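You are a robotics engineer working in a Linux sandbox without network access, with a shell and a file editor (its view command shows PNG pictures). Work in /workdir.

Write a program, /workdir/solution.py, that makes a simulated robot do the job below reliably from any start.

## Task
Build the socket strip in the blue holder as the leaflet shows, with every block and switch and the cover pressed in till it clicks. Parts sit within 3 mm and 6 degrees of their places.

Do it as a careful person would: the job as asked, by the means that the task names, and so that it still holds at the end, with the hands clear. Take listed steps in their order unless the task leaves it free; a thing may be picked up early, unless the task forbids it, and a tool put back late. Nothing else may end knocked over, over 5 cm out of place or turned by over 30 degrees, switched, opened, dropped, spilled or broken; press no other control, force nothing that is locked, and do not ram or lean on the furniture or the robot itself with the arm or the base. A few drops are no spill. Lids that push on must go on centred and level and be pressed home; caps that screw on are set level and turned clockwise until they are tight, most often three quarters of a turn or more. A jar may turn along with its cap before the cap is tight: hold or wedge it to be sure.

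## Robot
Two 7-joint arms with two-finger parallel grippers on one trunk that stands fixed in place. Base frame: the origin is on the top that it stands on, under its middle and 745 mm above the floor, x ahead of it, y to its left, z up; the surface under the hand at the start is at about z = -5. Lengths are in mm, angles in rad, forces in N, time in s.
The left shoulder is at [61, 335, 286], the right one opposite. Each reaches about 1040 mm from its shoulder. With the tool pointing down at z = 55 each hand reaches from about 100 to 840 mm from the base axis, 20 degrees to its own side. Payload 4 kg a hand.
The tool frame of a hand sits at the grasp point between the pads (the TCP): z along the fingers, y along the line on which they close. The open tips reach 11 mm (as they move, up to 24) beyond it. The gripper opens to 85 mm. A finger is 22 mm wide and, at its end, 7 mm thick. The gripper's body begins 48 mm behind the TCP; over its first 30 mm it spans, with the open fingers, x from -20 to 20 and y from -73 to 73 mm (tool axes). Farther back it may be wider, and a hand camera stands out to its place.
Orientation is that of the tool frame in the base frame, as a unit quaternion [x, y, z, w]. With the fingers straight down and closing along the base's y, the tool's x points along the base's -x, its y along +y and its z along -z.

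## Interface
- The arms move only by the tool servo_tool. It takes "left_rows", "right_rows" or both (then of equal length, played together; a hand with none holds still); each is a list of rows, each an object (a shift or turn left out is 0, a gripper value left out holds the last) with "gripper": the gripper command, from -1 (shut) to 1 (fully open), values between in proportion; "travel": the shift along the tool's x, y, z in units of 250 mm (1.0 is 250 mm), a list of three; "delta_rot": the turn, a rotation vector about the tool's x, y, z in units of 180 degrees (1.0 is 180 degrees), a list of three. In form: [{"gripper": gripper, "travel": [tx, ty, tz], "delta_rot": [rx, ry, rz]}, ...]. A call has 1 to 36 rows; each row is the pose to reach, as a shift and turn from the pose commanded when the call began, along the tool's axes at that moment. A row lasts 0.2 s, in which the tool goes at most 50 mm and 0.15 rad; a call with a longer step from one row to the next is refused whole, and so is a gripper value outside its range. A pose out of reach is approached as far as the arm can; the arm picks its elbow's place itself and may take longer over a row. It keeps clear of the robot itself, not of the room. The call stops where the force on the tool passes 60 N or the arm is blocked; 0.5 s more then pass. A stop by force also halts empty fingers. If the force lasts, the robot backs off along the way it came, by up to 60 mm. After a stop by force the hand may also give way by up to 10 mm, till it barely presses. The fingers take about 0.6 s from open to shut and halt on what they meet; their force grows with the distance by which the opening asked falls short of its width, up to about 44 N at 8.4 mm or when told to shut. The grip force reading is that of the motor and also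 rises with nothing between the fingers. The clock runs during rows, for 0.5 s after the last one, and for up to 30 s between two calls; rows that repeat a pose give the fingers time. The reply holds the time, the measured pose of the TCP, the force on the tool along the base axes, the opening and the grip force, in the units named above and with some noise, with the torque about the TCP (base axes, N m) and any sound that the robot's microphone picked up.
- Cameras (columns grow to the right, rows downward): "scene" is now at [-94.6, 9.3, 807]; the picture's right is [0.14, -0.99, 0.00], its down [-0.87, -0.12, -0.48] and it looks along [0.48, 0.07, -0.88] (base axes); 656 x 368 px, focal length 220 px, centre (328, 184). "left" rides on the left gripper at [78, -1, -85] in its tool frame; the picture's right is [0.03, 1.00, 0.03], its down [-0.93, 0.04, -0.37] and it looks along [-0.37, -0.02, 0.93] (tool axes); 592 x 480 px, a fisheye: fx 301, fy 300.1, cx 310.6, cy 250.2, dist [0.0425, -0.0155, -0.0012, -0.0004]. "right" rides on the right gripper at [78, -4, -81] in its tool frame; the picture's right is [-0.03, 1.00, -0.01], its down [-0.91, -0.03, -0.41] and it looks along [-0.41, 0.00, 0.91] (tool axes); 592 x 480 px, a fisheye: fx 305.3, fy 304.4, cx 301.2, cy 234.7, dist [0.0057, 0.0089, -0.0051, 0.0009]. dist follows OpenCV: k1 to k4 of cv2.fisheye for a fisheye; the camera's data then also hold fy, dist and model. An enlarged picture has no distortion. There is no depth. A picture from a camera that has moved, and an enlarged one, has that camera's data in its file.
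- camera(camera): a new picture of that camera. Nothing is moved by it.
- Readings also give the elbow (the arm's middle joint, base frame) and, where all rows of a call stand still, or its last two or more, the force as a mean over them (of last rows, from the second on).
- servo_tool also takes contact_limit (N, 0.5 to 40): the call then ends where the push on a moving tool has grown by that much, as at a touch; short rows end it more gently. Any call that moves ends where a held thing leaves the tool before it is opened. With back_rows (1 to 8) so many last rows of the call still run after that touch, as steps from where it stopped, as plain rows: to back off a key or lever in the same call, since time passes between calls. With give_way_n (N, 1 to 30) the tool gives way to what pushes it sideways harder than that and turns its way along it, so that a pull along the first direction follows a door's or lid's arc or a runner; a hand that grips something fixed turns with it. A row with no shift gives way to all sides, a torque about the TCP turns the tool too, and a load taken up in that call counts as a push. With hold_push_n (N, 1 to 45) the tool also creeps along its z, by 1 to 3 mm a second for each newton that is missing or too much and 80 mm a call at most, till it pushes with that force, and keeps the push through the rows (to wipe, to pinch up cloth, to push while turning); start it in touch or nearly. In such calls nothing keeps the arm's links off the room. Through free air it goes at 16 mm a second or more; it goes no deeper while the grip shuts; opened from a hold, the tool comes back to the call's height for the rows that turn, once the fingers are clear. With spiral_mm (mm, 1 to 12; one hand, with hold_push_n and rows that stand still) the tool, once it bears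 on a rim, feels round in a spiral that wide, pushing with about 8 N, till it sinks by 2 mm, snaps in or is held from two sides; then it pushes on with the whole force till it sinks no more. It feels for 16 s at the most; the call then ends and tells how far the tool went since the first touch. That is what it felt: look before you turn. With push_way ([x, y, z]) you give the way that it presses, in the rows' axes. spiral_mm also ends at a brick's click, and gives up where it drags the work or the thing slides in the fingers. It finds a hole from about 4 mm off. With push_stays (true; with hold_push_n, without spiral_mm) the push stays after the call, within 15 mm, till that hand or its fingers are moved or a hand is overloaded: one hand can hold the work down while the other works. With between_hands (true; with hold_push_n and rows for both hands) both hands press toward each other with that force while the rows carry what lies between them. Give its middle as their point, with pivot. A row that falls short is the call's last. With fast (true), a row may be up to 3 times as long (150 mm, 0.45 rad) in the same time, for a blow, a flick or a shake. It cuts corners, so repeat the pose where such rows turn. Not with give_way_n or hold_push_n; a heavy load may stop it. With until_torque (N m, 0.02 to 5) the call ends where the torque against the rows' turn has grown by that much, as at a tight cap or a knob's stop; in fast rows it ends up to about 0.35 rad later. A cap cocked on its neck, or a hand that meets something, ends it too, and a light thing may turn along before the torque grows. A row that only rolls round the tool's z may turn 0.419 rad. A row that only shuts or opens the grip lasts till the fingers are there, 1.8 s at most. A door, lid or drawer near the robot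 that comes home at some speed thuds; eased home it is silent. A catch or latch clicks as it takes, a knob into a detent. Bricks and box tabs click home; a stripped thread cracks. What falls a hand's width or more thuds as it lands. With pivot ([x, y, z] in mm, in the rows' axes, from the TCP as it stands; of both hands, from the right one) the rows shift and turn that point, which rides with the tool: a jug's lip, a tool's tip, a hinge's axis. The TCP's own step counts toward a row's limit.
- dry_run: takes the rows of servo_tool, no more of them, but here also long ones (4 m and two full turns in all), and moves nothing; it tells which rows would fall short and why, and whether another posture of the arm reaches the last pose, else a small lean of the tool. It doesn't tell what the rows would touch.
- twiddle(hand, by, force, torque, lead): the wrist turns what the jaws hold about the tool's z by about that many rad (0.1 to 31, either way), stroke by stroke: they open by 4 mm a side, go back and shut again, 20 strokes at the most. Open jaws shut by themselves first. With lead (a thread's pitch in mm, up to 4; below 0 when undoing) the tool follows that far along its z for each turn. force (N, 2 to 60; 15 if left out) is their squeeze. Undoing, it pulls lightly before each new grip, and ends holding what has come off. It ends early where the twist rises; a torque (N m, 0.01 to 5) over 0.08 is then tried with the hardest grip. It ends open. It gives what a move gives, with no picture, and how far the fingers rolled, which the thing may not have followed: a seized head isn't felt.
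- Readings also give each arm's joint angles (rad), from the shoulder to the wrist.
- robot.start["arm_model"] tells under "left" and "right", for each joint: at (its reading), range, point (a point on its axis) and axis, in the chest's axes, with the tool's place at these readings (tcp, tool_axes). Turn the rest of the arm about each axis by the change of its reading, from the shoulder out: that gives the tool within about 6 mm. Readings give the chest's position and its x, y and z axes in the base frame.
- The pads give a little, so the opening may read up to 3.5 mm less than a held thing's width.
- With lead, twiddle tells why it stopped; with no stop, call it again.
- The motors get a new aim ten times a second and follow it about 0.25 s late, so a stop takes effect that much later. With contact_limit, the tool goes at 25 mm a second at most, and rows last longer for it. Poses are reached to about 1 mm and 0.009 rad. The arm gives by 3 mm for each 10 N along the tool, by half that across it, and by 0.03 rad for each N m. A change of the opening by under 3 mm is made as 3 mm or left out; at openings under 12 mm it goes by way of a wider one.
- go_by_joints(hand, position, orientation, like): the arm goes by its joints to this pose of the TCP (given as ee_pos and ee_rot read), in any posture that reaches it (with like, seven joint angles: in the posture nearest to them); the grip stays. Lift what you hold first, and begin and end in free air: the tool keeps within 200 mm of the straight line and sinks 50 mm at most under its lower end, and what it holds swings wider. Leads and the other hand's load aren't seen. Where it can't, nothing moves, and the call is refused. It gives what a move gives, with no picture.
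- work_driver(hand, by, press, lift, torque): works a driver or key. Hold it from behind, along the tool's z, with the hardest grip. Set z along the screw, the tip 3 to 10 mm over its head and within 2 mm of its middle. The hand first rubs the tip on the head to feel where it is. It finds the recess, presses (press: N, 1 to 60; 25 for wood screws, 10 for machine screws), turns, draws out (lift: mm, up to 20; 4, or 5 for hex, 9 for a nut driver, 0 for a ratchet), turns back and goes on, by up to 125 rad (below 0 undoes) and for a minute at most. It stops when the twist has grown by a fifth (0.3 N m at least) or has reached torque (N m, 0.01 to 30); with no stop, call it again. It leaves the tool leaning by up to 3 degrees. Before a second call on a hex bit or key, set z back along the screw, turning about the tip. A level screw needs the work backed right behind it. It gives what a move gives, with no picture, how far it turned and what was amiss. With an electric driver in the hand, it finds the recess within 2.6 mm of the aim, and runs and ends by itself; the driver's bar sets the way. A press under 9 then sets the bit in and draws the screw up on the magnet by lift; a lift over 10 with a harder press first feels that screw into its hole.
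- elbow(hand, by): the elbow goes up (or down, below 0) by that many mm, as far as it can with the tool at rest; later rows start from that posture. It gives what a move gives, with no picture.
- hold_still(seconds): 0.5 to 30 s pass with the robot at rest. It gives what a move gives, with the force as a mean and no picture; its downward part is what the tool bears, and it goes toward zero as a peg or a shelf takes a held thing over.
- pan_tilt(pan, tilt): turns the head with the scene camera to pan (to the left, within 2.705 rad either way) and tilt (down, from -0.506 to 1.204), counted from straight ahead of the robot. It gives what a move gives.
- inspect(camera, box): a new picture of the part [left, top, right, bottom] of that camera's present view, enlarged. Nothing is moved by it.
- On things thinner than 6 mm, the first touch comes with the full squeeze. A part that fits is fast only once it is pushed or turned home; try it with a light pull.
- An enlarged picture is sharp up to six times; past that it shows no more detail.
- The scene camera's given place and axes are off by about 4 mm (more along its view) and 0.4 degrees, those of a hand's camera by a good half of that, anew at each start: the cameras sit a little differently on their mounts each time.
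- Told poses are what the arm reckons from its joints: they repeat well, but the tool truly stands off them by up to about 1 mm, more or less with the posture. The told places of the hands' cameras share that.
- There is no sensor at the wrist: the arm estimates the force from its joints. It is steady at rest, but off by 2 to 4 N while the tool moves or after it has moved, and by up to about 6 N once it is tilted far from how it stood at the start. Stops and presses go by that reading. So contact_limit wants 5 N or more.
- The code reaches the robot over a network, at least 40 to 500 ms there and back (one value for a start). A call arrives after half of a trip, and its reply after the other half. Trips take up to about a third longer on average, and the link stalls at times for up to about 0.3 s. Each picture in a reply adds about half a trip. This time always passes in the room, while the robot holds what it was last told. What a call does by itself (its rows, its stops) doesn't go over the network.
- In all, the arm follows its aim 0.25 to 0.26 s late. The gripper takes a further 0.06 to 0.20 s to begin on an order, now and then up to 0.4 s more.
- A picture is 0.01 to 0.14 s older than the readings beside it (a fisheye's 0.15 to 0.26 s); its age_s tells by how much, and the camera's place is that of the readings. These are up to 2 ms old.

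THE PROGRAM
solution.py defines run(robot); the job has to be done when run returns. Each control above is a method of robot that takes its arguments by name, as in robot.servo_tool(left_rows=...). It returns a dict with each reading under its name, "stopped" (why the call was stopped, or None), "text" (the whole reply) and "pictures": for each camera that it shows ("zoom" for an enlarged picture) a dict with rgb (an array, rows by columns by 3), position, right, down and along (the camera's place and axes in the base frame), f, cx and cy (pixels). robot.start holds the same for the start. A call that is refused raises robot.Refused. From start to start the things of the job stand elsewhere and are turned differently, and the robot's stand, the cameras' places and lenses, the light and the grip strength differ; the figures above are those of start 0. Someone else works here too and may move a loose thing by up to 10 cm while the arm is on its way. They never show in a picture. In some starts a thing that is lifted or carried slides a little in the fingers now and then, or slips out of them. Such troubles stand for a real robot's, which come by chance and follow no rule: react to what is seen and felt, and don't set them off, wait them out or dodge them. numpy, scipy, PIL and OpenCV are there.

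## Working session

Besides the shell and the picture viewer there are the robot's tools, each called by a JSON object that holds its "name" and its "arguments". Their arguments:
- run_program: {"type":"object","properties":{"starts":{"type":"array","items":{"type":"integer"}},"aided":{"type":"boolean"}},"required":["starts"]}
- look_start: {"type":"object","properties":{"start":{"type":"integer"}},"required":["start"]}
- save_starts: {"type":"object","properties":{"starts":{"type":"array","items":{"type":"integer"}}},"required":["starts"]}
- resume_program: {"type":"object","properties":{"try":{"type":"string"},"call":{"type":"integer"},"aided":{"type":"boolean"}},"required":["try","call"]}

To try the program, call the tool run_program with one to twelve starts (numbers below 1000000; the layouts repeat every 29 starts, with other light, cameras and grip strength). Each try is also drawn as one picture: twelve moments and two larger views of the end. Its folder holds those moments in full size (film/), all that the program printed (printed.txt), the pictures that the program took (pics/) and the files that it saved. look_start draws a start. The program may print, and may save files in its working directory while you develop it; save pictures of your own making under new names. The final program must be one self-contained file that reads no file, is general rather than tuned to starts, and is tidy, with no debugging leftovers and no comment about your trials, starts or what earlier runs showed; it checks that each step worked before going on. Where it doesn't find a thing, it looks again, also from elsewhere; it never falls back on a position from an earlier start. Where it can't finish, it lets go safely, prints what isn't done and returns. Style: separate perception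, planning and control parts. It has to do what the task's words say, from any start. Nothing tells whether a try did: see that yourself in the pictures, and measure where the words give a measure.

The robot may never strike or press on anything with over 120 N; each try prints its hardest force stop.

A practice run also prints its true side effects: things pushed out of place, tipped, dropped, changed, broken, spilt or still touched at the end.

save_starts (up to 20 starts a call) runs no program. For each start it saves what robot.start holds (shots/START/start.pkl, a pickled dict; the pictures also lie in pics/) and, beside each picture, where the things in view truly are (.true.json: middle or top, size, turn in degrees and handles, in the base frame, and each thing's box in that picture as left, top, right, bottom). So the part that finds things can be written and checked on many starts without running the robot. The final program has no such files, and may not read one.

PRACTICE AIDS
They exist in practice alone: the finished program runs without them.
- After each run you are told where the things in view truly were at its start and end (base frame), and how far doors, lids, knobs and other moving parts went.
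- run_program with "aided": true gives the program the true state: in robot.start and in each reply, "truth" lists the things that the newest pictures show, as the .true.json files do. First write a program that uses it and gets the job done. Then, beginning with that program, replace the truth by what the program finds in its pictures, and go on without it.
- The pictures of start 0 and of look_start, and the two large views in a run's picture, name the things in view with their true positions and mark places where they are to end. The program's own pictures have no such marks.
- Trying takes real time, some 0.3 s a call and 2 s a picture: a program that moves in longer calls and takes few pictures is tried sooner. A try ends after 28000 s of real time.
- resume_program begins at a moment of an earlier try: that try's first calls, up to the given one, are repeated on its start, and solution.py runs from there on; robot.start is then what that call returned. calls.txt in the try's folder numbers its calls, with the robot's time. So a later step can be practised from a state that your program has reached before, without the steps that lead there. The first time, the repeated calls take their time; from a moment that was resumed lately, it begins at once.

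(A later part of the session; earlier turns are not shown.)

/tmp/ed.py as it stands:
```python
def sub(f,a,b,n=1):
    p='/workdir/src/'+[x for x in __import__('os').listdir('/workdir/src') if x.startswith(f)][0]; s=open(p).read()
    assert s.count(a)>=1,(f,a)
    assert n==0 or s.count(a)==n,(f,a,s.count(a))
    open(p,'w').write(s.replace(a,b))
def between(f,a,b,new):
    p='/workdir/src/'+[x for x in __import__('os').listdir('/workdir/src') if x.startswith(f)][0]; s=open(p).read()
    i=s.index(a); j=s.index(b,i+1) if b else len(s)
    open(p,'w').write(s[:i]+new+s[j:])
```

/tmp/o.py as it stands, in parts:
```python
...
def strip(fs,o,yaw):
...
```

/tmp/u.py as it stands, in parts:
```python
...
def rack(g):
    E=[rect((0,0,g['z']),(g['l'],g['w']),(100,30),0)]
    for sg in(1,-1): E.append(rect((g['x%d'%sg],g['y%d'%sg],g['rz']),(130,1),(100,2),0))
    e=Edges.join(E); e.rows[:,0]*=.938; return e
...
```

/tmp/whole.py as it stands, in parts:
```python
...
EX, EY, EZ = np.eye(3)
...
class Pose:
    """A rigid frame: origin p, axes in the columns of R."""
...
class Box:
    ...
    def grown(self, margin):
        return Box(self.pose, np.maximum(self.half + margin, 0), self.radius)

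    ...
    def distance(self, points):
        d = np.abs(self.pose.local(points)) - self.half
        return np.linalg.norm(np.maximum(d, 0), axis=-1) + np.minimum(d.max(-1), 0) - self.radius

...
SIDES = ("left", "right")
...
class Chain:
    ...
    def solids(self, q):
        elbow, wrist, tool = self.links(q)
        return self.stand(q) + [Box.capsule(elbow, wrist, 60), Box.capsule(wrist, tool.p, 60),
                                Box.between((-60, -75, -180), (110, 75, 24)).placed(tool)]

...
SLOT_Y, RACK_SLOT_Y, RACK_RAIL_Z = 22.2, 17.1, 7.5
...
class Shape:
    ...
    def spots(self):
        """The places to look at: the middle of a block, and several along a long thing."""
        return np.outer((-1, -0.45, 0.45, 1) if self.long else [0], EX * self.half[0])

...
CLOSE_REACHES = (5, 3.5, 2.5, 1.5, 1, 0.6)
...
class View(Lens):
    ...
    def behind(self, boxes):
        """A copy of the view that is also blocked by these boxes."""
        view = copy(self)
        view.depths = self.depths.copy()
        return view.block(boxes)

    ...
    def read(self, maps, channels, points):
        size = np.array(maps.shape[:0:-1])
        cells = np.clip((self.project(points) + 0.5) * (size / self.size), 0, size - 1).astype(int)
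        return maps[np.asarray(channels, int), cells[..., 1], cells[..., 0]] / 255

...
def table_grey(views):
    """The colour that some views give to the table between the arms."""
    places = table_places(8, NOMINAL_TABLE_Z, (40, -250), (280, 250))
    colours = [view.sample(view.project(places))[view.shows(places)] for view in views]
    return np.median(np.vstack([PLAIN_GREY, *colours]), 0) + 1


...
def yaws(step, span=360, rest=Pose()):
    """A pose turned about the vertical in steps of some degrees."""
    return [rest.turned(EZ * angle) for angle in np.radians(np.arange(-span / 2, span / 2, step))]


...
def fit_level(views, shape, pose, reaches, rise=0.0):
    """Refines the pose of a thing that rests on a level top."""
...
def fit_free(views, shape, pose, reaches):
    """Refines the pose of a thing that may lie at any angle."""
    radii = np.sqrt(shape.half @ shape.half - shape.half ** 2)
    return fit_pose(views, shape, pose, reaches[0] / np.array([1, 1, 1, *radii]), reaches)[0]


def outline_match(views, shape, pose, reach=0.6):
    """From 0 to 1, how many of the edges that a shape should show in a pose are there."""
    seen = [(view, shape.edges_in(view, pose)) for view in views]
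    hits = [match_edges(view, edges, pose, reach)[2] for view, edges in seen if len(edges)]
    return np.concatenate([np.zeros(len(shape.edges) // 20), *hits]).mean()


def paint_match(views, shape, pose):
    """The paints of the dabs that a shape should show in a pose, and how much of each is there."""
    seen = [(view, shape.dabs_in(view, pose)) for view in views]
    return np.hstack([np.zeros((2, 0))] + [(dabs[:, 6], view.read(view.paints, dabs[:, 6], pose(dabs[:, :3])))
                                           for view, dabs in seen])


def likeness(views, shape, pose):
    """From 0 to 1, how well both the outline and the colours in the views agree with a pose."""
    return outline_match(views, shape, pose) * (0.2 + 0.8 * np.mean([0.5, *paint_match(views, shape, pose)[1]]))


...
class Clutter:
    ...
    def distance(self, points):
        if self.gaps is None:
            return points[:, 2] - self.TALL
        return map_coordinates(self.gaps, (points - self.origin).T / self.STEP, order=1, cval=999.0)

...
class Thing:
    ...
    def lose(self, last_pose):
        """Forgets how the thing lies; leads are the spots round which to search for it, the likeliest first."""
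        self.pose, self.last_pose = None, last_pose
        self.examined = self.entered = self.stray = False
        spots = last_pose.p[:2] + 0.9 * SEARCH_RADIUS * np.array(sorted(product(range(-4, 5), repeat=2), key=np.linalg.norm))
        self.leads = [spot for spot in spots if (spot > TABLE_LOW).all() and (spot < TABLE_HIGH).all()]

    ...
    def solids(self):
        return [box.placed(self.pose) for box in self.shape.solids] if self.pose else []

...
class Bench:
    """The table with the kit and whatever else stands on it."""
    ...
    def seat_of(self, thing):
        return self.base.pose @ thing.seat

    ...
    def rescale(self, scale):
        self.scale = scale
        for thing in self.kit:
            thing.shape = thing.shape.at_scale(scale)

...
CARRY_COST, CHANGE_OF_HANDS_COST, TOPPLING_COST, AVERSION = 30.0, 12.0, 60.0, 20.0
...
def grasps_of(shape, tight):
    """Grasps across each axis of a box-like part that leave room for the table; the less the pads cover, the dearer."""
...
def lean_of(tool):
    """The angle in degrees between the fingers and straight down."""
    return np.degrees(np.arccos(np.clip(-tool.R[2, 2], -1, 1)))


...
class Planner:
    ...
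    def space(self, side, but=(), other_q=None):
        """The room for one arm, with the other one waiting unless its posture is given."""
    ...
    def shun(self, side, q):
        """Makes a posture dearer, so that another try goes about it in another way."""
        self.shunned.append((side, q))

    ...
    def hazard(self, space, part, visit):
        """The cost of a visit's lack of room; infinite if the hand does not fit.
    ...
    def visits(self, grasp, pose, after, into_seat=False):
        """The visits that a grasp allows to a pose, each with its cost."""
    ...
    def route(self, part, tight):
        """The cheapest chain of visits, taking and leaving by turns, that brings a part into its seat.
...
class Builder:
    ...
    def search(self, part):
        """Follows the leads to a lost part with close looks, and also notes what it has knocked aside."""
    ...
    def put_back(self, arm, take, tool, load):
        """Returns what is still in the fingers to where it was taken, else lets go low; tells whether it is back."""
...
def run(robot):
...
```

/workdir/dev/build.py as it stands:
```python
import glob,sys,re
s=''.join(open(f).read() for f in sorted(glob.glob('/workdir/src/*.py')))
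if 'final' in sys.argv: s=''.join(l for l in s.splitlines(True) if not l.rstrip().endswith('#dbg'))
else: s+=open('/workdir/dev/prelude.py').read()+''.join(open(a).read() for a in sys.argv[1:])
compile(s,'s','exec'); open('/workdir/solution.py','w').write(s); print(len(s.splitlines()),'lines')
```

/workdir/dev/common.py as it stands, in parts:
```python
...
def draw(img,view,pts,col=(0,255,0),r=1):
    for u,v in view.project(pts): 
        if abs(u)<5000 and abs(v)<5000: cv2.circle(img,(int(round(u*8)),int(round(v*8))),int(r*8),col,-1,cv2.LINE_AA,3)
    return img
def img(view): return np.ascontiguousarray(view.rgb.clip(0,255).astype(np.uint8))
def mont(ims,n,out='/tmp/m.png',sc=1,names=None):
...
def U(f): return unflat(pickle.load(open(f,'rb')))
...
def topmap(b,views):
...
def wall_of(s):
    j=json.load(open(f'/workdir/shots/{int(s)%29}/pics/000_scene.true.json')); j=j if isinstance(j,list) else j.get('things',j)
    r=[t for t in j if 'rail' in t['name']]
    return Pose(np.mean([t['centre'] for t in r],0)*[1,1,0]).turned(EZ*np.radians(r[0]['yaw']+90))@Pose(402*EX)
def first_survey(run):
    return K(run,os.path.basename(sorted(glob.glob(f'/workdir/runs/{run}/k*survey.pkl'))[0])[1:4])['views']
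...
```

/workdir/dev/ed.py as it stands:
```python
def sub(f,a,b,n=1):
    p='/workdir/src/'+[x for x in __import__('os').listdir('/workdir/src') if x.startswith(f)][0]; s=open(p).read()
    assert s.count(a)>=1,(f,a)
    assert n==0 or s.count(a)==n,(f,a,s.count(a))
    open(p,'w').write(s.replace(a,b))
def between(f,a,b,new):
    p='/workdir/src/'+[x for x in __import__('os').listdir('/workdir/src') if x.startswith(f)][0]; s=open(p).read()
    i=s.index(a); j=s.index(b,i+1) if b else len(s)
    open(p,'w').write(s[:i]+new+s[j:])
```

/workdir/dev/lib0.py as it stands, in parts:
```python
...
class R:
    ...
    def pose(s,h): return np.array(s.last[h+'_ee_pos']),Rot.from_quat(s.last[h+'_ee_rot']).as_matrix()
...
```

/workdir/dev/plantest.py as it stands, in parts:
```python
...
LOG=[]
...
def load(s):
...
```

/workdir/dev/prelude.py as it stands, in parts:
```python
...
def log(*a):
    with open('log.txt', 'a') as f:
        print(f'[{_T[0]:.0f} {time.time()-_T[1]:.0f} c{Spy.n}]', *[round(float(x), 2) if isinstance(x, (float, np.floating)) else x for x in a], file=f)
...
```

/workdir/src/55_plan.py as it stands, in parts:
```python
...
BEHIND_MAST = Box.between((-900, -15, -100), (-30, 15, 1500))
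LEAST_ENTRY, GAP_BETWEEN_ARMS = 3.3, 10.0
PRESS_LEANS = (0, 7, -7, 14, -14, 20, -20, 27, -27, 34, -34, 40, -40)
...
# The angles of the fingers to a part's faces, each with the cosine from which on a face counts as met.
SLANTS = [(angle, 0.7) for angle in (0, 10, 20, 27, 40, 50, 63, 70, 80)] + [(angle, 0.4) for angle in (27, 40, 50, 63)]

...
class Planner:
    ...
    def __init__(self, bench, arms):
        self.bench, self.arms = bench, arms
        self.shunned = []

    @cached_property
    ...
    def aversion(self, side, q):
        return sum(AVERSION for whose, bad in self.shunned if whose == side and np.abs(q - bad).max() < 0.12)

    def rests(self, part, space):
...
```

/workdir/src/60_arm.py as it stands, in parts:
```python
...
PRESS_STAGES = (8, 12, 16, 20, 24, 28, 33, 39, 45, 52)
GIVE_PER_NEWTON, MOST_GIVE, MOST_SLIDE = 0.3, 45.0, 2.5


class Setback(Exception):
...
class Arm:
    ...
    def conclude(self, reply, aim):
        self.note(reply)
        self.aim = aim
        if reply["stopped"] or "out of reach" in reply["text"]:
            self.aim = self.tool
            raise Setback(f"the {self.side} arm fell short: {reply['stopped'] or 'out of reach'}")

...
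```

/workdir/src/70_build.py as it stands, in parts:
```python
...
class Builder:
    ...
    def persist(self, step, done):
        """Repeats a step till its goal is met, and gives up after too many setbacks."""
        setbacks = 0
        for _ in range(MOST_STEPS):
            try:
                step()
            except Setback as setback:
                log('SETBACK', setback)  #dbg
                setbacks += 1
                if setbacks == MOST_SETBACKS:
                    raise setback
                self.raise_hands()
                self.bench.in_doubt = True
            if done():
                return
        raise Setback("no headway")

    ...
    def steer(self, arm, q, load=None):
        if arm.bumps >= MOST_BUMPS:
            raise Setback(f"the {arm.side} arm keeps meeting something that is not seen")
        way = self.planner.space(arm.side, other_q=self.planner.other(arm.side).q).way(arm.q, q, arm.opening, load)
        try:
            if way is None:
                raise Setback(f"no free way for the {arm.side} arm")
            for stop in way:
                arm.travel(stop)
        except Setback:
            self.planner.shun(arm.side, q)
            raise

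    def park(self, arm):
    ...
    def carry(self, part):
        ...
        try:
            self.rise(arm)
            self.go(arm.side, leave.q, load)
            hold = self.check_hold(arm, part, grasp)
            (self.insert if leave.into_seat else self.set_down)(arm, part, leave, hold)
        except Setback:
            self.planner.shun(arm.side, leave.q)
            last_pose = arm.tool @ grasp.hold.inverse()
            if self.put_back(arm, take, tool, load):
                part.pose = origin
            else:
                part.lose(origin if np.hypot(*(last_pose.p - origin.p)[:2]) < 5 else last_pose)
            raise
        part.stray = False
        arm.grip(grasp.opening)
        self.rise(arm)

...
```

```bash
cd /workdir && python - <<'E'
exec(open('dev/ed.py').read())
sub('55','3.3, 10.0','3.3, 8.0')
sub('55','SLANTS = [(angle, 0.7) for angle in (0, 10, 20, 27, 40, 50, 63, 70, 80)] + [(angle, 0.4) for angle in (27, 40, 50, 63)]','''SLANTS = [*product((0, 10, 20, 27, 33, 40, 50, 57, 63, 70, 80), [0.7]), *product((27, 40, 50, 63), [0.4])]''')
E
python - <<'E'
import pickle
d=pickle.load(open('/workdir/shots/0/start.pkl','rb')); m=d['arm_model']['left']
print([j['range'] for j in m['joints']] if 'joints' in m else m.keys())
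E
grep -v -E "keep|bench|faces|-- |push" runs/051_start115/log.txt | sed -n '4,62p' | cut -c1-190
```

```text
dict_keys(['at', 'range', 'point', 'axis', 'slides', 'tcp', 'tool_axes'])
[96 219 c42] press left 20.0 [-19.19   0.     2.46]
[160 277 c55] leaflet (0, 1, 2, 3) 1.0 0.5
[160 281 c55] route rail 85.0 2 [('l', 20, 2, 18, 260, 436), ('l', 20, 2, 18, 169, 426)]
[174 290 c65] confirm rail 4 0.95 [ 0.41 -0.85  0.  ] 0.2 False at [260.39 435.06   5.94]
[183 295 c72] grip 1.9 2.0
[185 297 c73] EVENT servo_tool stopped in row 5 (left hand): the held thing left the tool; the commanded pose is now the measured one None
[187 298 c75] SETBACK the left arm fell short: stopped in row 5 (left hand): the held thing left the tool; the commanded pose is now the measured one
[294 392 c120] strays 14014 [0.63, 0.56, 0.54, 0.53, 0.52, 0.52, 0.51, 0.51]
[294 392 c120] stray rail 4 [267.79 436.66   1.74] [ 0.   -0.93  0.36] False
[294 392 c120] stray rail 4 [299.14 439.95   5.24] [ 0.    0.99 -0.1 ] True
[294 404 c120] SETBACK no way to bring the rail to its seat
[417 492 c165] strays 14015 [0.6, 0.57, 0.55, 0.54, 0.5, 0.5, 0.5]
[417 492 c165] stray rail 4 [252.9  436.29  -0.64] [0.02 0.95 0.31] False
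[417 492 c165] stray rail 4 [252.25 442.13   2.06] [0.   0.97 0.23] False
[417 492 c165] stray rail 4 [259.07 498.45   0.2 ] [-0.01 -0.66  0.75] False
[417 492 c165] stray rail 4 [269.75 436.95  -3.2 ] [ 0.   -0.81  0.59] False
[417 492 c165] stray rail 4 [300.55 426.24   5.18] [ 0.    0.99 -0.13] True
[417 504 c165] SETBACK no way to bring the rail to its seat
[538 593 c210] strays 14015 [0.61, 0.53, 0.53, 0.53, 0.52, 0.52, 0.52, 0.52]
[538 593 c210] stray rail 4 [262.79 436.24   0.84] [ 0.02 -0.35  0.94] False
[538 593 c210] stray rail 4 [259.98 442.6    6.2 ] [-0.    0.08  1.  ] True
[538 597 c210] route rail 92.91 2 [('r', 20, 2, 5, 260, 443), ('r', 20, 2, 5, 169, 426)]
[574 616 c222] confirm rail 4 0.81 [-0.96 -0.64  0.  ] 0.09 False at [259.02 441.96   6.2 ]
[580 620 c226] grip 1.9 2.0
[589 632 c236] hold [(0.76, [0.0, 0.0, -0.0], 0.0), (0.88, [-6.6, 0.1, -0.9], 0.2)]
[595 640 c244] base 4 0.65 [ 0.01 -0.28  0.  ] -84.07 at [189.7  428.02  10.41]
[604 649 c250] insert 11.22 1.22 [ 0.11  0.28 -0.04]
[607 652 c253] press left 27.0 [ 9.74  0.   14.61]
[642 674 c269] proud -0.92
[642 676 c269] route rail 67.23 2 [('l', 20, 2, 5, 292, 439), ('l', 20, 2, 5, 211, 430)]
[652 685 c279] confirm rail 4 0.94 [ 0.2  -0.46  0.  ] 0.11 False at [292.5  438.83   5.94]
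[658 688 c283] grip 1.9 2.0
[659 690 c284] EVENT servo_tool stopped in row 4 (left hand): the held thing left the tool; the commanded pose is now the measured one None
[662 692 c287] SETBACK the left arm fell short: stopped in row 4 (left hand): the held thing left the tool; the commanded pose is now the measured one
[771 783 c332] strays 14236 [0.65, 0.62, 0.61, 0.59, 0.59, 0.58, 0.57, 0.55]
[771 783 c332] stray rail 4 [247.5  502.6   -1.71] [0.03 0.72 0.7 ] False
[771 783 c332] stray rail 4 [250.2  477.88  -1.17] [-0.    0.7   0.72] False
[771 783 c332] stray rail 4 [256.49 421.31  -1.28] [0.   0.64 0.77] False
[771 783 c332] stray rail 4 [252.67 435.18   7.34] [ 0.    0.93 -0.37] True
[771 797 c332] SETBACK no way to bring the rail to its seat
[886 875 c377] strays 14234 [0.67, 0.63, 0.61, 0.61, 0.6, 0.6, 0.57, 0.56]
[886 875 c377] stray rail 4 [251.77 473.95  -4.53] [0.02 0.47 0.88] False
[886 875 c377] stray rail 4 [290.56 434.44   5.91] [0.   0.43 0.9 ] True
[886 884 c377] route rail 109.77 2 [('l', 27, 2, 52, 291, 434), ('l', 10, 2, 52, 211, 430)]
[916 900 c387] confirm rail 4 0.63 [-0.37  1.35  0.  ] 0.09 False at [290.19 435.79   5.91]
[925 906 c394] grip 1.9 3.2
[939 924 c405] hold [(0.63, [-0.1, 0.1, -0.0], 0.0), (0.8, [-8.0, -0.3, 0.9], 2.2)]
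[944 934 c413] base 4 0.59 [ 0.01  0.73 -0.  ] -84.08 at [189.72 428.76  10.41]
[953 944 c419] insert 11.22 1.22 [-0.17 -0.49  9.47]
[960 953 c420] EVENT servo_tool stopped in row 2 (left hand): it sank and bears again, or is held from two sides; the commanded pose is now the measured one None
[960 953 c420] groped [-1.97 -4.39  9.07] False
[968 963 c426] caught [6.  7.9]
[981 977 c432] EVENT servo_tool stopped in row 8 (left hand): the force on the tool changed by as much as was asked; the commanded pose now lies on the row's line, as far along as th None
[982 979 c433] SETBACK the rail does not go in
[1086 1056 c479] strays 12717 [0.87, 0.85, 0.85, 0.85, 0.85, 0.85, 0.85, 0.84]
[1086 1056 c479] stray rail 4 [297.14 463.78   2.15] [-0.   -0.98  0.22] False
[1086 1056 c479] stray rail 4 [299.03 443.26   3.38] [-0.   -1.    0.07] True
[1086 1067 c479] SETBACK no way to bring the rail to its seat
[1209 1151 c524] strays 12717 [0.82, 0.82, 0.81, 0.81, 0.79, 0.79, 0.78, 0.78]
```

```bash
cd /workdir && ls runs/051_start115 | grep drop; cat > dev/railview.py <<'E'
exec(open('/workdir/dev/common.py').read())
def bench_from(d):
    b=Bench(); b.rescale(d['scale']); b.table_z=d['table_z']; b.touched=True
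    for t,(p,s,*f) in zip([b.leaflet]+b.kit,d['things']): t.pose,t.seat=p,s; t.examined,t.entered,t.seated=f
    return b
def drop(run,k):
    d=U(f'/workdir/runs/{run}/k{int(k):03d}drop.pkl'); n,spot,bd=d['extra']; b=bench_from(bd); V=d['views']; b.wall=wall_of(run[9:])
    S=first_survey(run)
    for v in V: v.depths=v.depths.astype(np.float32); v.grey=table_grey([o for o in S if o.side==v.side])
    return b,V,n,spot
if __name__=='__main__':
    b,V,n,spot=drop(*sys.argv[1:3]); sh=b.rails[0].shape
    W=[v.behind(box.grown(-2) for box in b.solids()) for v in V]
    slots=[b.rack.pose@Pose(np.array([0,y,RACK_RAIL_Z])*b.scale) for y in (RACK_SLOT_Y,-RACK_SLOT_Y)]
    for slot in slots:
        f=fit_free(W,sh,slot,CLOSE_REACHES); g=fit_level(W,sh,slot,CLOSE_REACHES[2:])[0]
        for p in (slot,f,g): print(p.p,p.R[2],'out %.2f like %.2f'%(outline_match(W,sh,p),likeness(W,sh,p)),paint_match(W,sh,p)[1])
    mont([draw(img(v),v,np.vstack([s(sh.spots()[[0,3]]+EZ*sh.half[2]) for s in slots]),r=2) for v in W],2,sc=.9)
E
python dev/railview.py 051_start115 6
```

```text
k006drop.pkl
k008drop.pkl
k010drop.pkl
k016drop.pkl
k018drop.pkl
k023drop.pkl
k025drop.pkl
k027drop.pkl
k029drop.pkl
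k031drop.pkl
k033drop.pkl
k035drop.pkl
[259.98 435.91   5.94] [0. 0. 1.] out 0.75 like 0.36 [0.38 0.   0.   0.   0.   0.   0.62 0.95 0.95]
[261.6  438.16   0.83] [-0.02 -0.23  0.97] out 0.86 like 0.56 [1.   0.97 0.9  0.95 1.   0.96 0.   0.33 0.46 0.55 0.4  0.17 0.07 0.4  0.24]
[259.68 435.49   5.94] [0. 0. 1.] out 0.79 like 0.36 [0.21 0.   0.   0.   0.   0.   0.55 0.94 0.95]
[292.3  439.29   5.94] [0. 0. 1.] out 0.91 like 0.54 []
[291.89 438.92   5.9 ] [0.   0.09 1.  ] out 0.95 like 0.22 [0. 0. 0. 0. 0. 0. 0. 0. 0. 0. 0.]
[292.69 439.1    5.94] [0. 0. 1.] out 0.95 like 0.57 []
```

View /tmp/m.png

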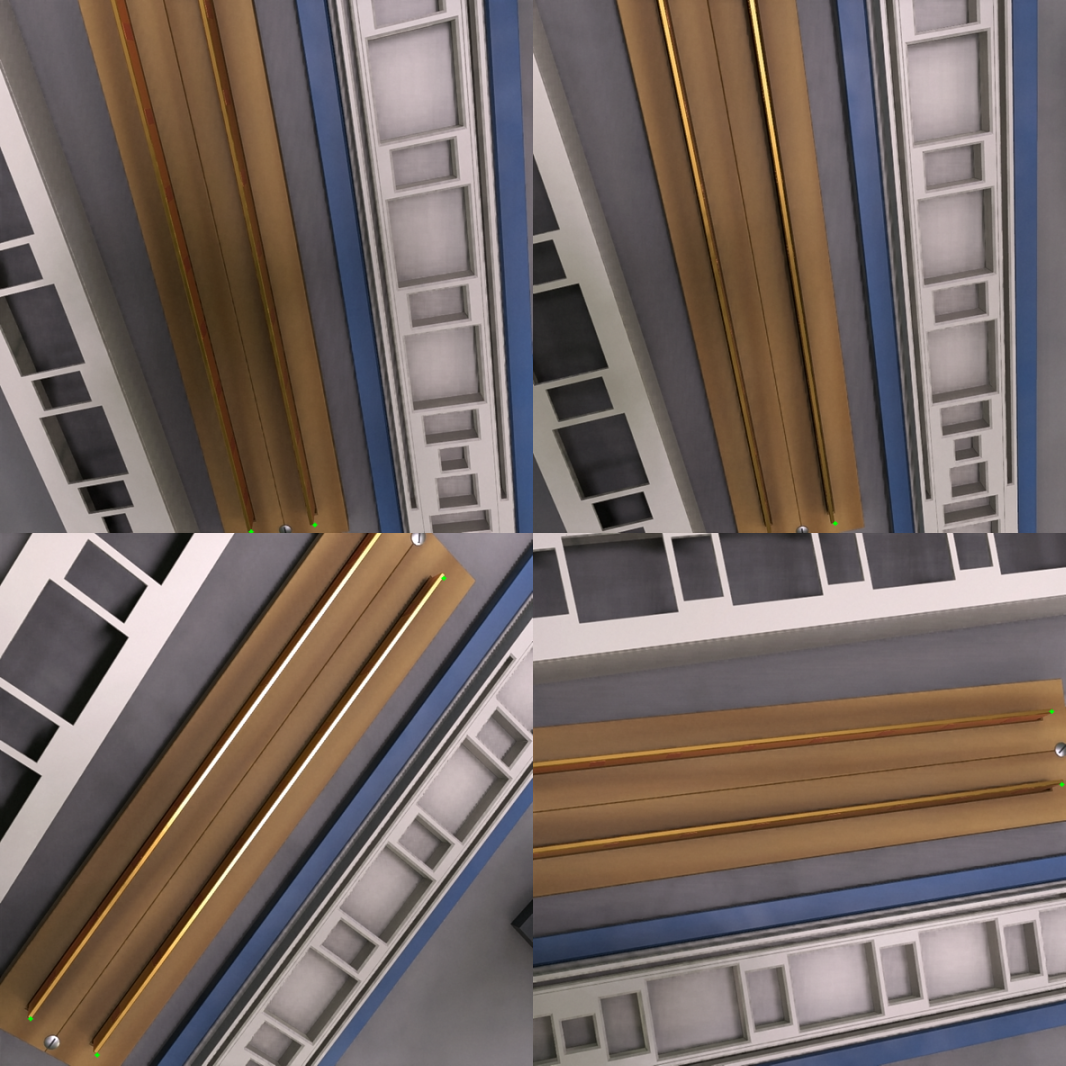

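```bash
cd /workdir && cat > dev/railslips.py <<'E'
import glob,re,collections
n=collections.Counter(); ev=collections.Counter()
for f in sorted(glob.glob('/workdir/runs/0[2-9]*_start*/log.txt')):
    cur=None; held=False
    for l in open(f):
        m=re.search(r'\] -- (.*)',l)
        if m: cur=m.group(1).split()[-1]; held=False; kind=cur if cur in('rail','cover') else 'block'
        m=re.search(r'\] grip ([\d.]+) ([\d.]+)',l)
        if m and cur and abs(float(m.group(1))-float(m.group(2)))<1.5: held=True; n[kind]+=1; t0=float(l[1:].split()[0])
        if held and 'EVENT' in l and 'left the tool' in l:
            held=False; w='joints' if 'go_by' in l else re.search(r'row \d+',l).group(0); dt=float(l[1:].split()[0])-t0; ev[kind,w]+=1
            if kind!='block': print(f.split('/')[-2],cur,w,dt)
print(n); print(sorted(ev.items()))
E
python dev/railslips.py
```

```text
022_start2 rail row 4 2.0
022_start9 cover row 5 3.0
042_start43 rail row 4 1.0
049_start100 rail row 4 1.0
049_start111 rail row 4 1.0
051_start115 rail row 5 2.0
051_start115 rail row 4 1.0
051_start116 cover row 4 2.0
Counter({'block': 1614, 'rail': 145, 'cover': 60})
[(('block', 'joints'), 40), (('block', 'row 3'), 4), (('block', 'row 4'), 2), (('block', 'row 5'), 6), (('cover', 'row 4'), 1), (('cover', 'row 5'), 1), (('rail', 'row 4'), 5), (('rail', 'row 5'), 1)]
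```

```bash
cd /workdir && python - <<'E'
exec(open('dev/ed.py').read())
sub('70','''            if self.put_back(arm, take, tool, load):
                part.pose = origin
            else:
                part.lose(origin if np.hypot(*(last_pose.p - origin.p)[:2]) < 5 else last_pose)
''','''            over_its_slot = part in self.bench.rails and np.hypot(*(last_pose.p - origin.p)[:2]) < 5
            if self.put_back(arm, take, tool, load) or over_its_slot:
                part.pose = origin
            else:
                part.lose(last_pose)
''')
sub('55','''        self.shunned = []
''','''        self.shunned, self.out_of_reach = [], []
''')
sub('55','''        return sum(AVERSION for whose, bad in self.shunned if whose == side and np.abs(q - bad).max() < 0.12)
''','''        return sum(AVERSION for whose, bad in self.shunned + self.out_of_reach * 10
                   if whose == side and np.abs(q[:len(bad)] - bad).max() < 0.12)
''')
sub('70','''        except Setback:
            self.planner.shun(arm.side, q)
            raise
''','''        except Setback as setback:
            self.planner.shun(arm.side, q)
            if OUT_OF_REACH in str(setback):
                self.planner.out_of_reach.append((arm.side, q[:4]))
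            raise
''')
sub('60','''        if reply["stopped"] or "out of reach" in reply["text"]:''','''        if reply["stopped"] or OUT_OF_REACH in reply["text"]:''')
sub('60',"""{reply['stopped'] or 'out of reach'}""","""{reply['stopped'] or OUT_OF_REACH}""")
sub('60','''0.3, 45.0, 2.5
''','''0.3, 45.0, 2.5
OUT_OF_REACH = "out of reach"
''')
E
python - <<'E'
import pickle
d=pickle.load(open('/workdir/shots/0/start.pkl','rb')); m=d['arm_model']['left']
print(m['range'])
E
grep -h "route" runs/0[345]*/log.txt | python -c "
import sys,re,collections
c=collections.Counter()
for l in sys.stdin:
    r=eval(l[l.index('[(') :]); 
    if len(r)==2: c[r[-1][1]]+=1
print(sorted(c.items()))"; grep -l -E "route.* \[\([^)]*\), \('.', 40, [^)]*\)\]" runs/0*/log.txt
```

```text
[[-3.05433, 3.05433], [-2.19911, 2.19911], [-3.05433, 3.05433], [0.03491, 2.53073], [-3.05433, 3.05433], [-2.04204, 2.04204], [-3.05433, 3.05433]]
[(0, 364), (10, 188), (20, 82), (27, 18)]
```

```bash
cd /workdir && python dev/plantest.py 0 29 v > /tmp/plan3.txt; sort -n /tmp/plan3.txt | python -c "
import sys,re
for l in sys.stdin:
    head=l[:l.index('rail')]; items=re.findall(r'([a-z ]+)(?:\[[^]]*\])?:(\S+)',l[l.index('rail'):])
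    print(head,[a.strip()+':'+b for a,b in items if re.search(r'>(33|40)T?\[|T\[|NONE',b)])
"
```

```text
Still running in the background as job /tmp/bash_jobs.1000/3a03e0fb3ab5 (pid 22282).
```

```bash
cat /tmp/bash_jobs.1000/3a03e0fb3ab5/stdout /tmp/bash_jobs.1000/3a03e0fb3ab5/stderr | cut -c1-200
```

```text
0 [272. 383.] 25 carries 0 right presses 56s  []
1 [173. 421.] 27 carries 3 right presses 51s  ['green switch:R40>50L40>40[5](3s)pl27']
2 [266. 380.] 29 carries 0 right presses 57s  []
3 [275. 375.] 27 carries 0 right presses 69s  []
4 [247. 270.] 26 carries 1 right presses 75s  []
5 [263. 113.] 26 carries 0 right presses 85s  []
6 [181. 297.] 26 carries 9 right presses 60s  ['lamp:R40>50L33>33[-7](6s)pl27', 'red switch:R40>50L33>33[-0](4s)pl27']
7 [248. 172.] 27 carries 0 right presses 85s  []
8 [228. 256.] 29 carries 3 right presses 74s  []
9 [237. 231.] 28 carries 1 right presses 90s  []
10 [283. 383.] 29 carries 0 right presses 68s  []
11 [269. 182.] 30 carries 0 right presses 115s  []
12 [261. 279.] 28 carries 1 right presses 83s  []
13 [247. 252.] 29 carries 1 right presses 78s  []
14 [230. 226.] 31 carries 2 right presses 92s  []
15 [231. 216.] 29 carries 1 right presses 95s  []
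16 [231. 263.] 31 carries 4 right presses 83s  []
17 [303. 282.] 32 carries 0 right presses 103s  ['fuse:L10>10L40>50L0>0T[-4](14s)pl0', 'lamp:R10>10L40>50L0>0T[-4](14s)pl0']
18 [294. 256.] 29 carries 0 right presses 87s  []
19 [277. 226.] 27 carries 0 right presses 89s  []
20 [235. 193.] 29 carries 1 right presses 89s  []
21 [302. 240.] 29 carries 0 right presses 112s  []
22 [225. 282.] 28 carries 3 right presses 75s  []
23 [268. 142.] 28 carries 0 right presses 93s  []
24 [235. 220.] 28 carries 1 right presses 104s  []
25 [290. 370.] 27 carries 0 right presses 82s  []
26 [272. 268.] 28 carries 1 right presses 83s  []
27 [277. 149.] 25 carries 1 right presses 96s  []
28 [190. 428.] 28 carries 1 right presses 67s  []
```

```bash
cd /workdir && grep -E "route (fuse|lamp)" runs/049_start104/log.txt | cut -c1-230; grep "^17" /tmp/plan3.txt | cut -c1-400; cat > /tmp/t3.py <<'E'
exec(open('/workdir/dev/plantest.py').read().split('def f(s)')[0])
b,P,arms=load(17)
print([(str(p),p.pose.p.round().tolist()) for p in b.blocks[:4]])
for p in b.order[:3]: p.pose=b.seat_of(p); p.seated=p.entered=True
r=P.route(b.order[3],False); print(r,LOG[-1:]); r=P.route(b.order[3],True); print(LOG[-1])
E
python /tmp/t3.py
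```

```text
[478 587 c258] route fuse 161.23 9 [('l', 10, 29, 5, 105, -120), ('l', 10, 29, 5, 344, 520), ('l', 40, 29, 0, 344, 520), ('l', 50, 29, 0, 344, 520), ('l', 0, 29, 2, 344, 520), ('l', 0, 29, 2, 404, 390)]
[642 721 c326] route fuse 147.69 80 [('l', 40, 29, 0, 425, 311), ('l', 50, 29, 0, 218, 484), ('l', 40, 29, 0, 218, 484), ('l', 50, 29, 0, 308, 466), ('l', 0, 29, 2, 308, 466), ('l', 0, 29, 2, 404, 390)]
[802 837 c378] route fuse 91.37 8 [('l', 40, 29, 0, 515, 371), ('l', 50, 29, 0, 506, 358), ('l', 0, 29, 2, 506, 358), ('l', 0, 29, 2, 404, 390)]
[942 939 c437] route fuse 90.29 7 [('l', 40, 29, 0, 574, 321), ('l', 50, 29, 0, 524, 358), ('l', 0, 29, 2, 524, 358), ('l', 0, 29, 2, 404, 390)]
[983 975 c456] route fuse 38.97 2 [('l', 0, 29, 2, 524, 358), ('l', 0, 29, 2, 404, 390)]
[1179 1146 c573] route lamp 183.47 13 [('l', 50, 35, 10, 3, 106), ('l', 40, 35, 10, 146, 412), ('l', 40, 12, 1, 146, 412), ('l', 50, 12, 1, 308, 466), ('l', 0, 12, 2, 308, 466), ('l', 0, 12, 2, 375, 360)]
[1402 1306 c636] route lamp 124.99 5 [('l', 27, 12, 5, 133, 268), ('l', 63, 12, 5, 272, 538), ('l', 0, 12, 2, 272, 538), ('l', 0, 12, 2, 375, 360)]
[1447 1343 c659] route lamp 46.94 2 [('l', 0, 12, 2, 272, 538), ('l', 0, 12, 2, 375, 360)]
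17 [303. 282.] 32 carries 0 right presses 103s rail:L10>10[-0](6s)pl7 rail:L0>0[-0](8s)pl0 mains:L10>10L40>50L0>0[0](4s)pl0 fuse:L10>10L40>50L0>0T[-4](14s)pl0 breaker:L0>0L40>50L0>0[-4](7s)pl0 lamp:R10>10L40>50L0>0T[-4](14s)pl0 outlet:L0>0[0](5s)pl0 outlet:L0>0[0](4s)pl0 outlet:L20>20[0](5s)pl7 outlet:L10>10[0](5s)pl14 red switch:L10>10L40>50L0>0[-4](5s)pl0 yellow switch:L10>10L40>50L0>0[0](5s)pl0
[('mains', [90.0, 134.0, 9.0]), ('fuse', [104.0, -121.0, 4.0]), ('breaker', [152.0, 87.0, 7.0]), ('lamp', [3.0, 106.0, 4.0])]
None []
('route', <__main__.Thing object at 0x7f73da79af10>, np.float64(183.7743180454644), 52, [('l', 10, 29, 4, 104, -121), ('l', 10, 29, 4, 326, 484), ('l', 40, 29, 8, 326, 484), ('l', 50, 29, 8, 326, 484), ('l', 0, 29, 7, 326, 484), ('l', 0, 29, 7, 403, 390)])
```

```bash
cd /workdir && cat > /tmp/t3.py <<'E'
exec(open('/workdir/dev/plantest.py').read().split('def f(s)')[0])
b,P,arms=load(17)
for p in b.order[:3]: p.pose=b.seat_of(p); p.seated=p.entered=True
for part in (b.order[3],b.order[5]):
    spaces={s:P.space(s,[part]) for s in SIDES}; G=list(grasps_of(part.shape,False)); print(len(G))
    ok=[(round(c+P.hazard(spaces[g.side],part,v),0),g.side,round(lean_of(v.pose@g.hold))) for g in G for c,v in P.visits(g,part.pose,None)]
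    print('take',sorted(ok)[:5])
    ok=[(round(c+P.hazard(spaces[g.side],part,v),0),g.side,round(lean_of(v.pose@g.hold))) for g in G for s in yaws(180,rest=b.seat_of(part)) for c,v in P.visits(g,s,None,True)]
    print('seat',sorted(ok)[:5])
    MOST_STATES=5000; t=time.time(); r=P.route(part,False); print(r and LOG[-1],time.time()-t)
E
python /tmp/t3.py | cut -c1-400
```

```text
2368
take [(np.float64(inf), 'left', 0), (np.float64(inf), 'left', 0), (np.float64(inf), 'left', 0), (np.float64(inf), 'left', 0), (np.float64(inf), 'left', 0)]
seat [(np.float64(25.0), 'left', 0), (np.float64(25.0), 'left', 0), (np.float64(25.0), 'left', 0), (np.float64(25.0), 'left', 0), (np.float64(27.0), 'left', 0)]
None 5.190449237823486
1968
take [(np.float64(inf), 'left', 0), (np.float64(inf), 'left', 0), (np.float64(inf), 'left', 0), (np.float64(inf), 'left', 0), (np.float64(inf), 'left', 0)]
seat [(np.float64(23.0), 'left', 0), (np.float64(23.0), 'left', 0), (np.float64(23.0), 'left', 0), (np.float64(23.0), 'left', 0), (np.float64(23.0), 'left', 0)]
None 6.120378494262695
```

```bash
cd /workdir && cat > /tmp/t3.py <<'E'
exec(open('/workdir/dev/plantest.py').read().split('def f(s)')[0])
b,P,arms=load(17)
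for p in b.order[:3]: p.pose=b.seat_of(p); p.seated=p.entered=True
for part in (b.order[3],b.order[5]):
  print(part.pose.p,part.pose.R[:,2],'clutter',b.clutter.distance(part.pose.p+np.outer([0,20,50,100],EZ)))
  for GAP_BETWEEN_ARMS in (0,8):
    spaces={s:P.space(s,[part]) for s in SIDES}; G=list(grasps_of(part.shape,False))
    ok=[(round(c+P.hazard(spaces[g.side],part,v),0),g.side,round(lean_of(v.pose@g.hold))) for g in G for c,v in P.visits(g,part.pose,None)]
    print('take',len(ok),sorted(ok)[:3])
mont([topmap(b,first_survey('049_start104'))],1)
E
python /tmp/t3.py | cut -c1-400
```

```text
[ 104.43 -120.74    3.64] [-0.06  1.    0.  ] clutter [96.15 88.1  76.81 56.37]
take 485 [(np.float64(inf), 'left', 0), (np.float64(inf), 'left', 0), (np.float64(inf), 'left', 0)]
take 485 [(np.float64(inf), 'left', 0), (np.float64(inf), 'left', 0), (np.float64(inf), 'left', 0)]
[  2.87 105.69   3.64] [0.14 0.99 0.  ] clutter [234.26 232.57 231.27 230.91]
take 301 [(np.float64(inf), 'left', 0), (np.float64(inf), 'left', 0), (np.float64(inf), 'left', 0)]
take 301 [(np.float64(inf), 'left', 0), (np.float64(inf), 'left', 0), (np.float64(inf), 'left', 0)]
```

View /tmp/m.png

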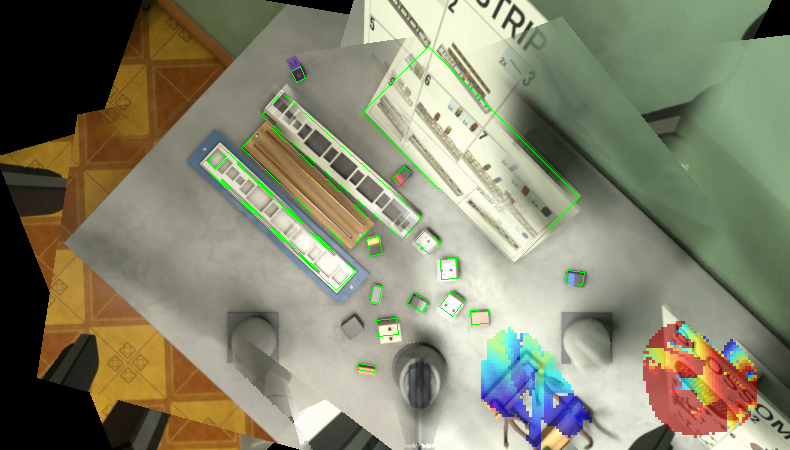

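```bash
cd /workdir && python dev/build.py
```

```text
2374 lines
```

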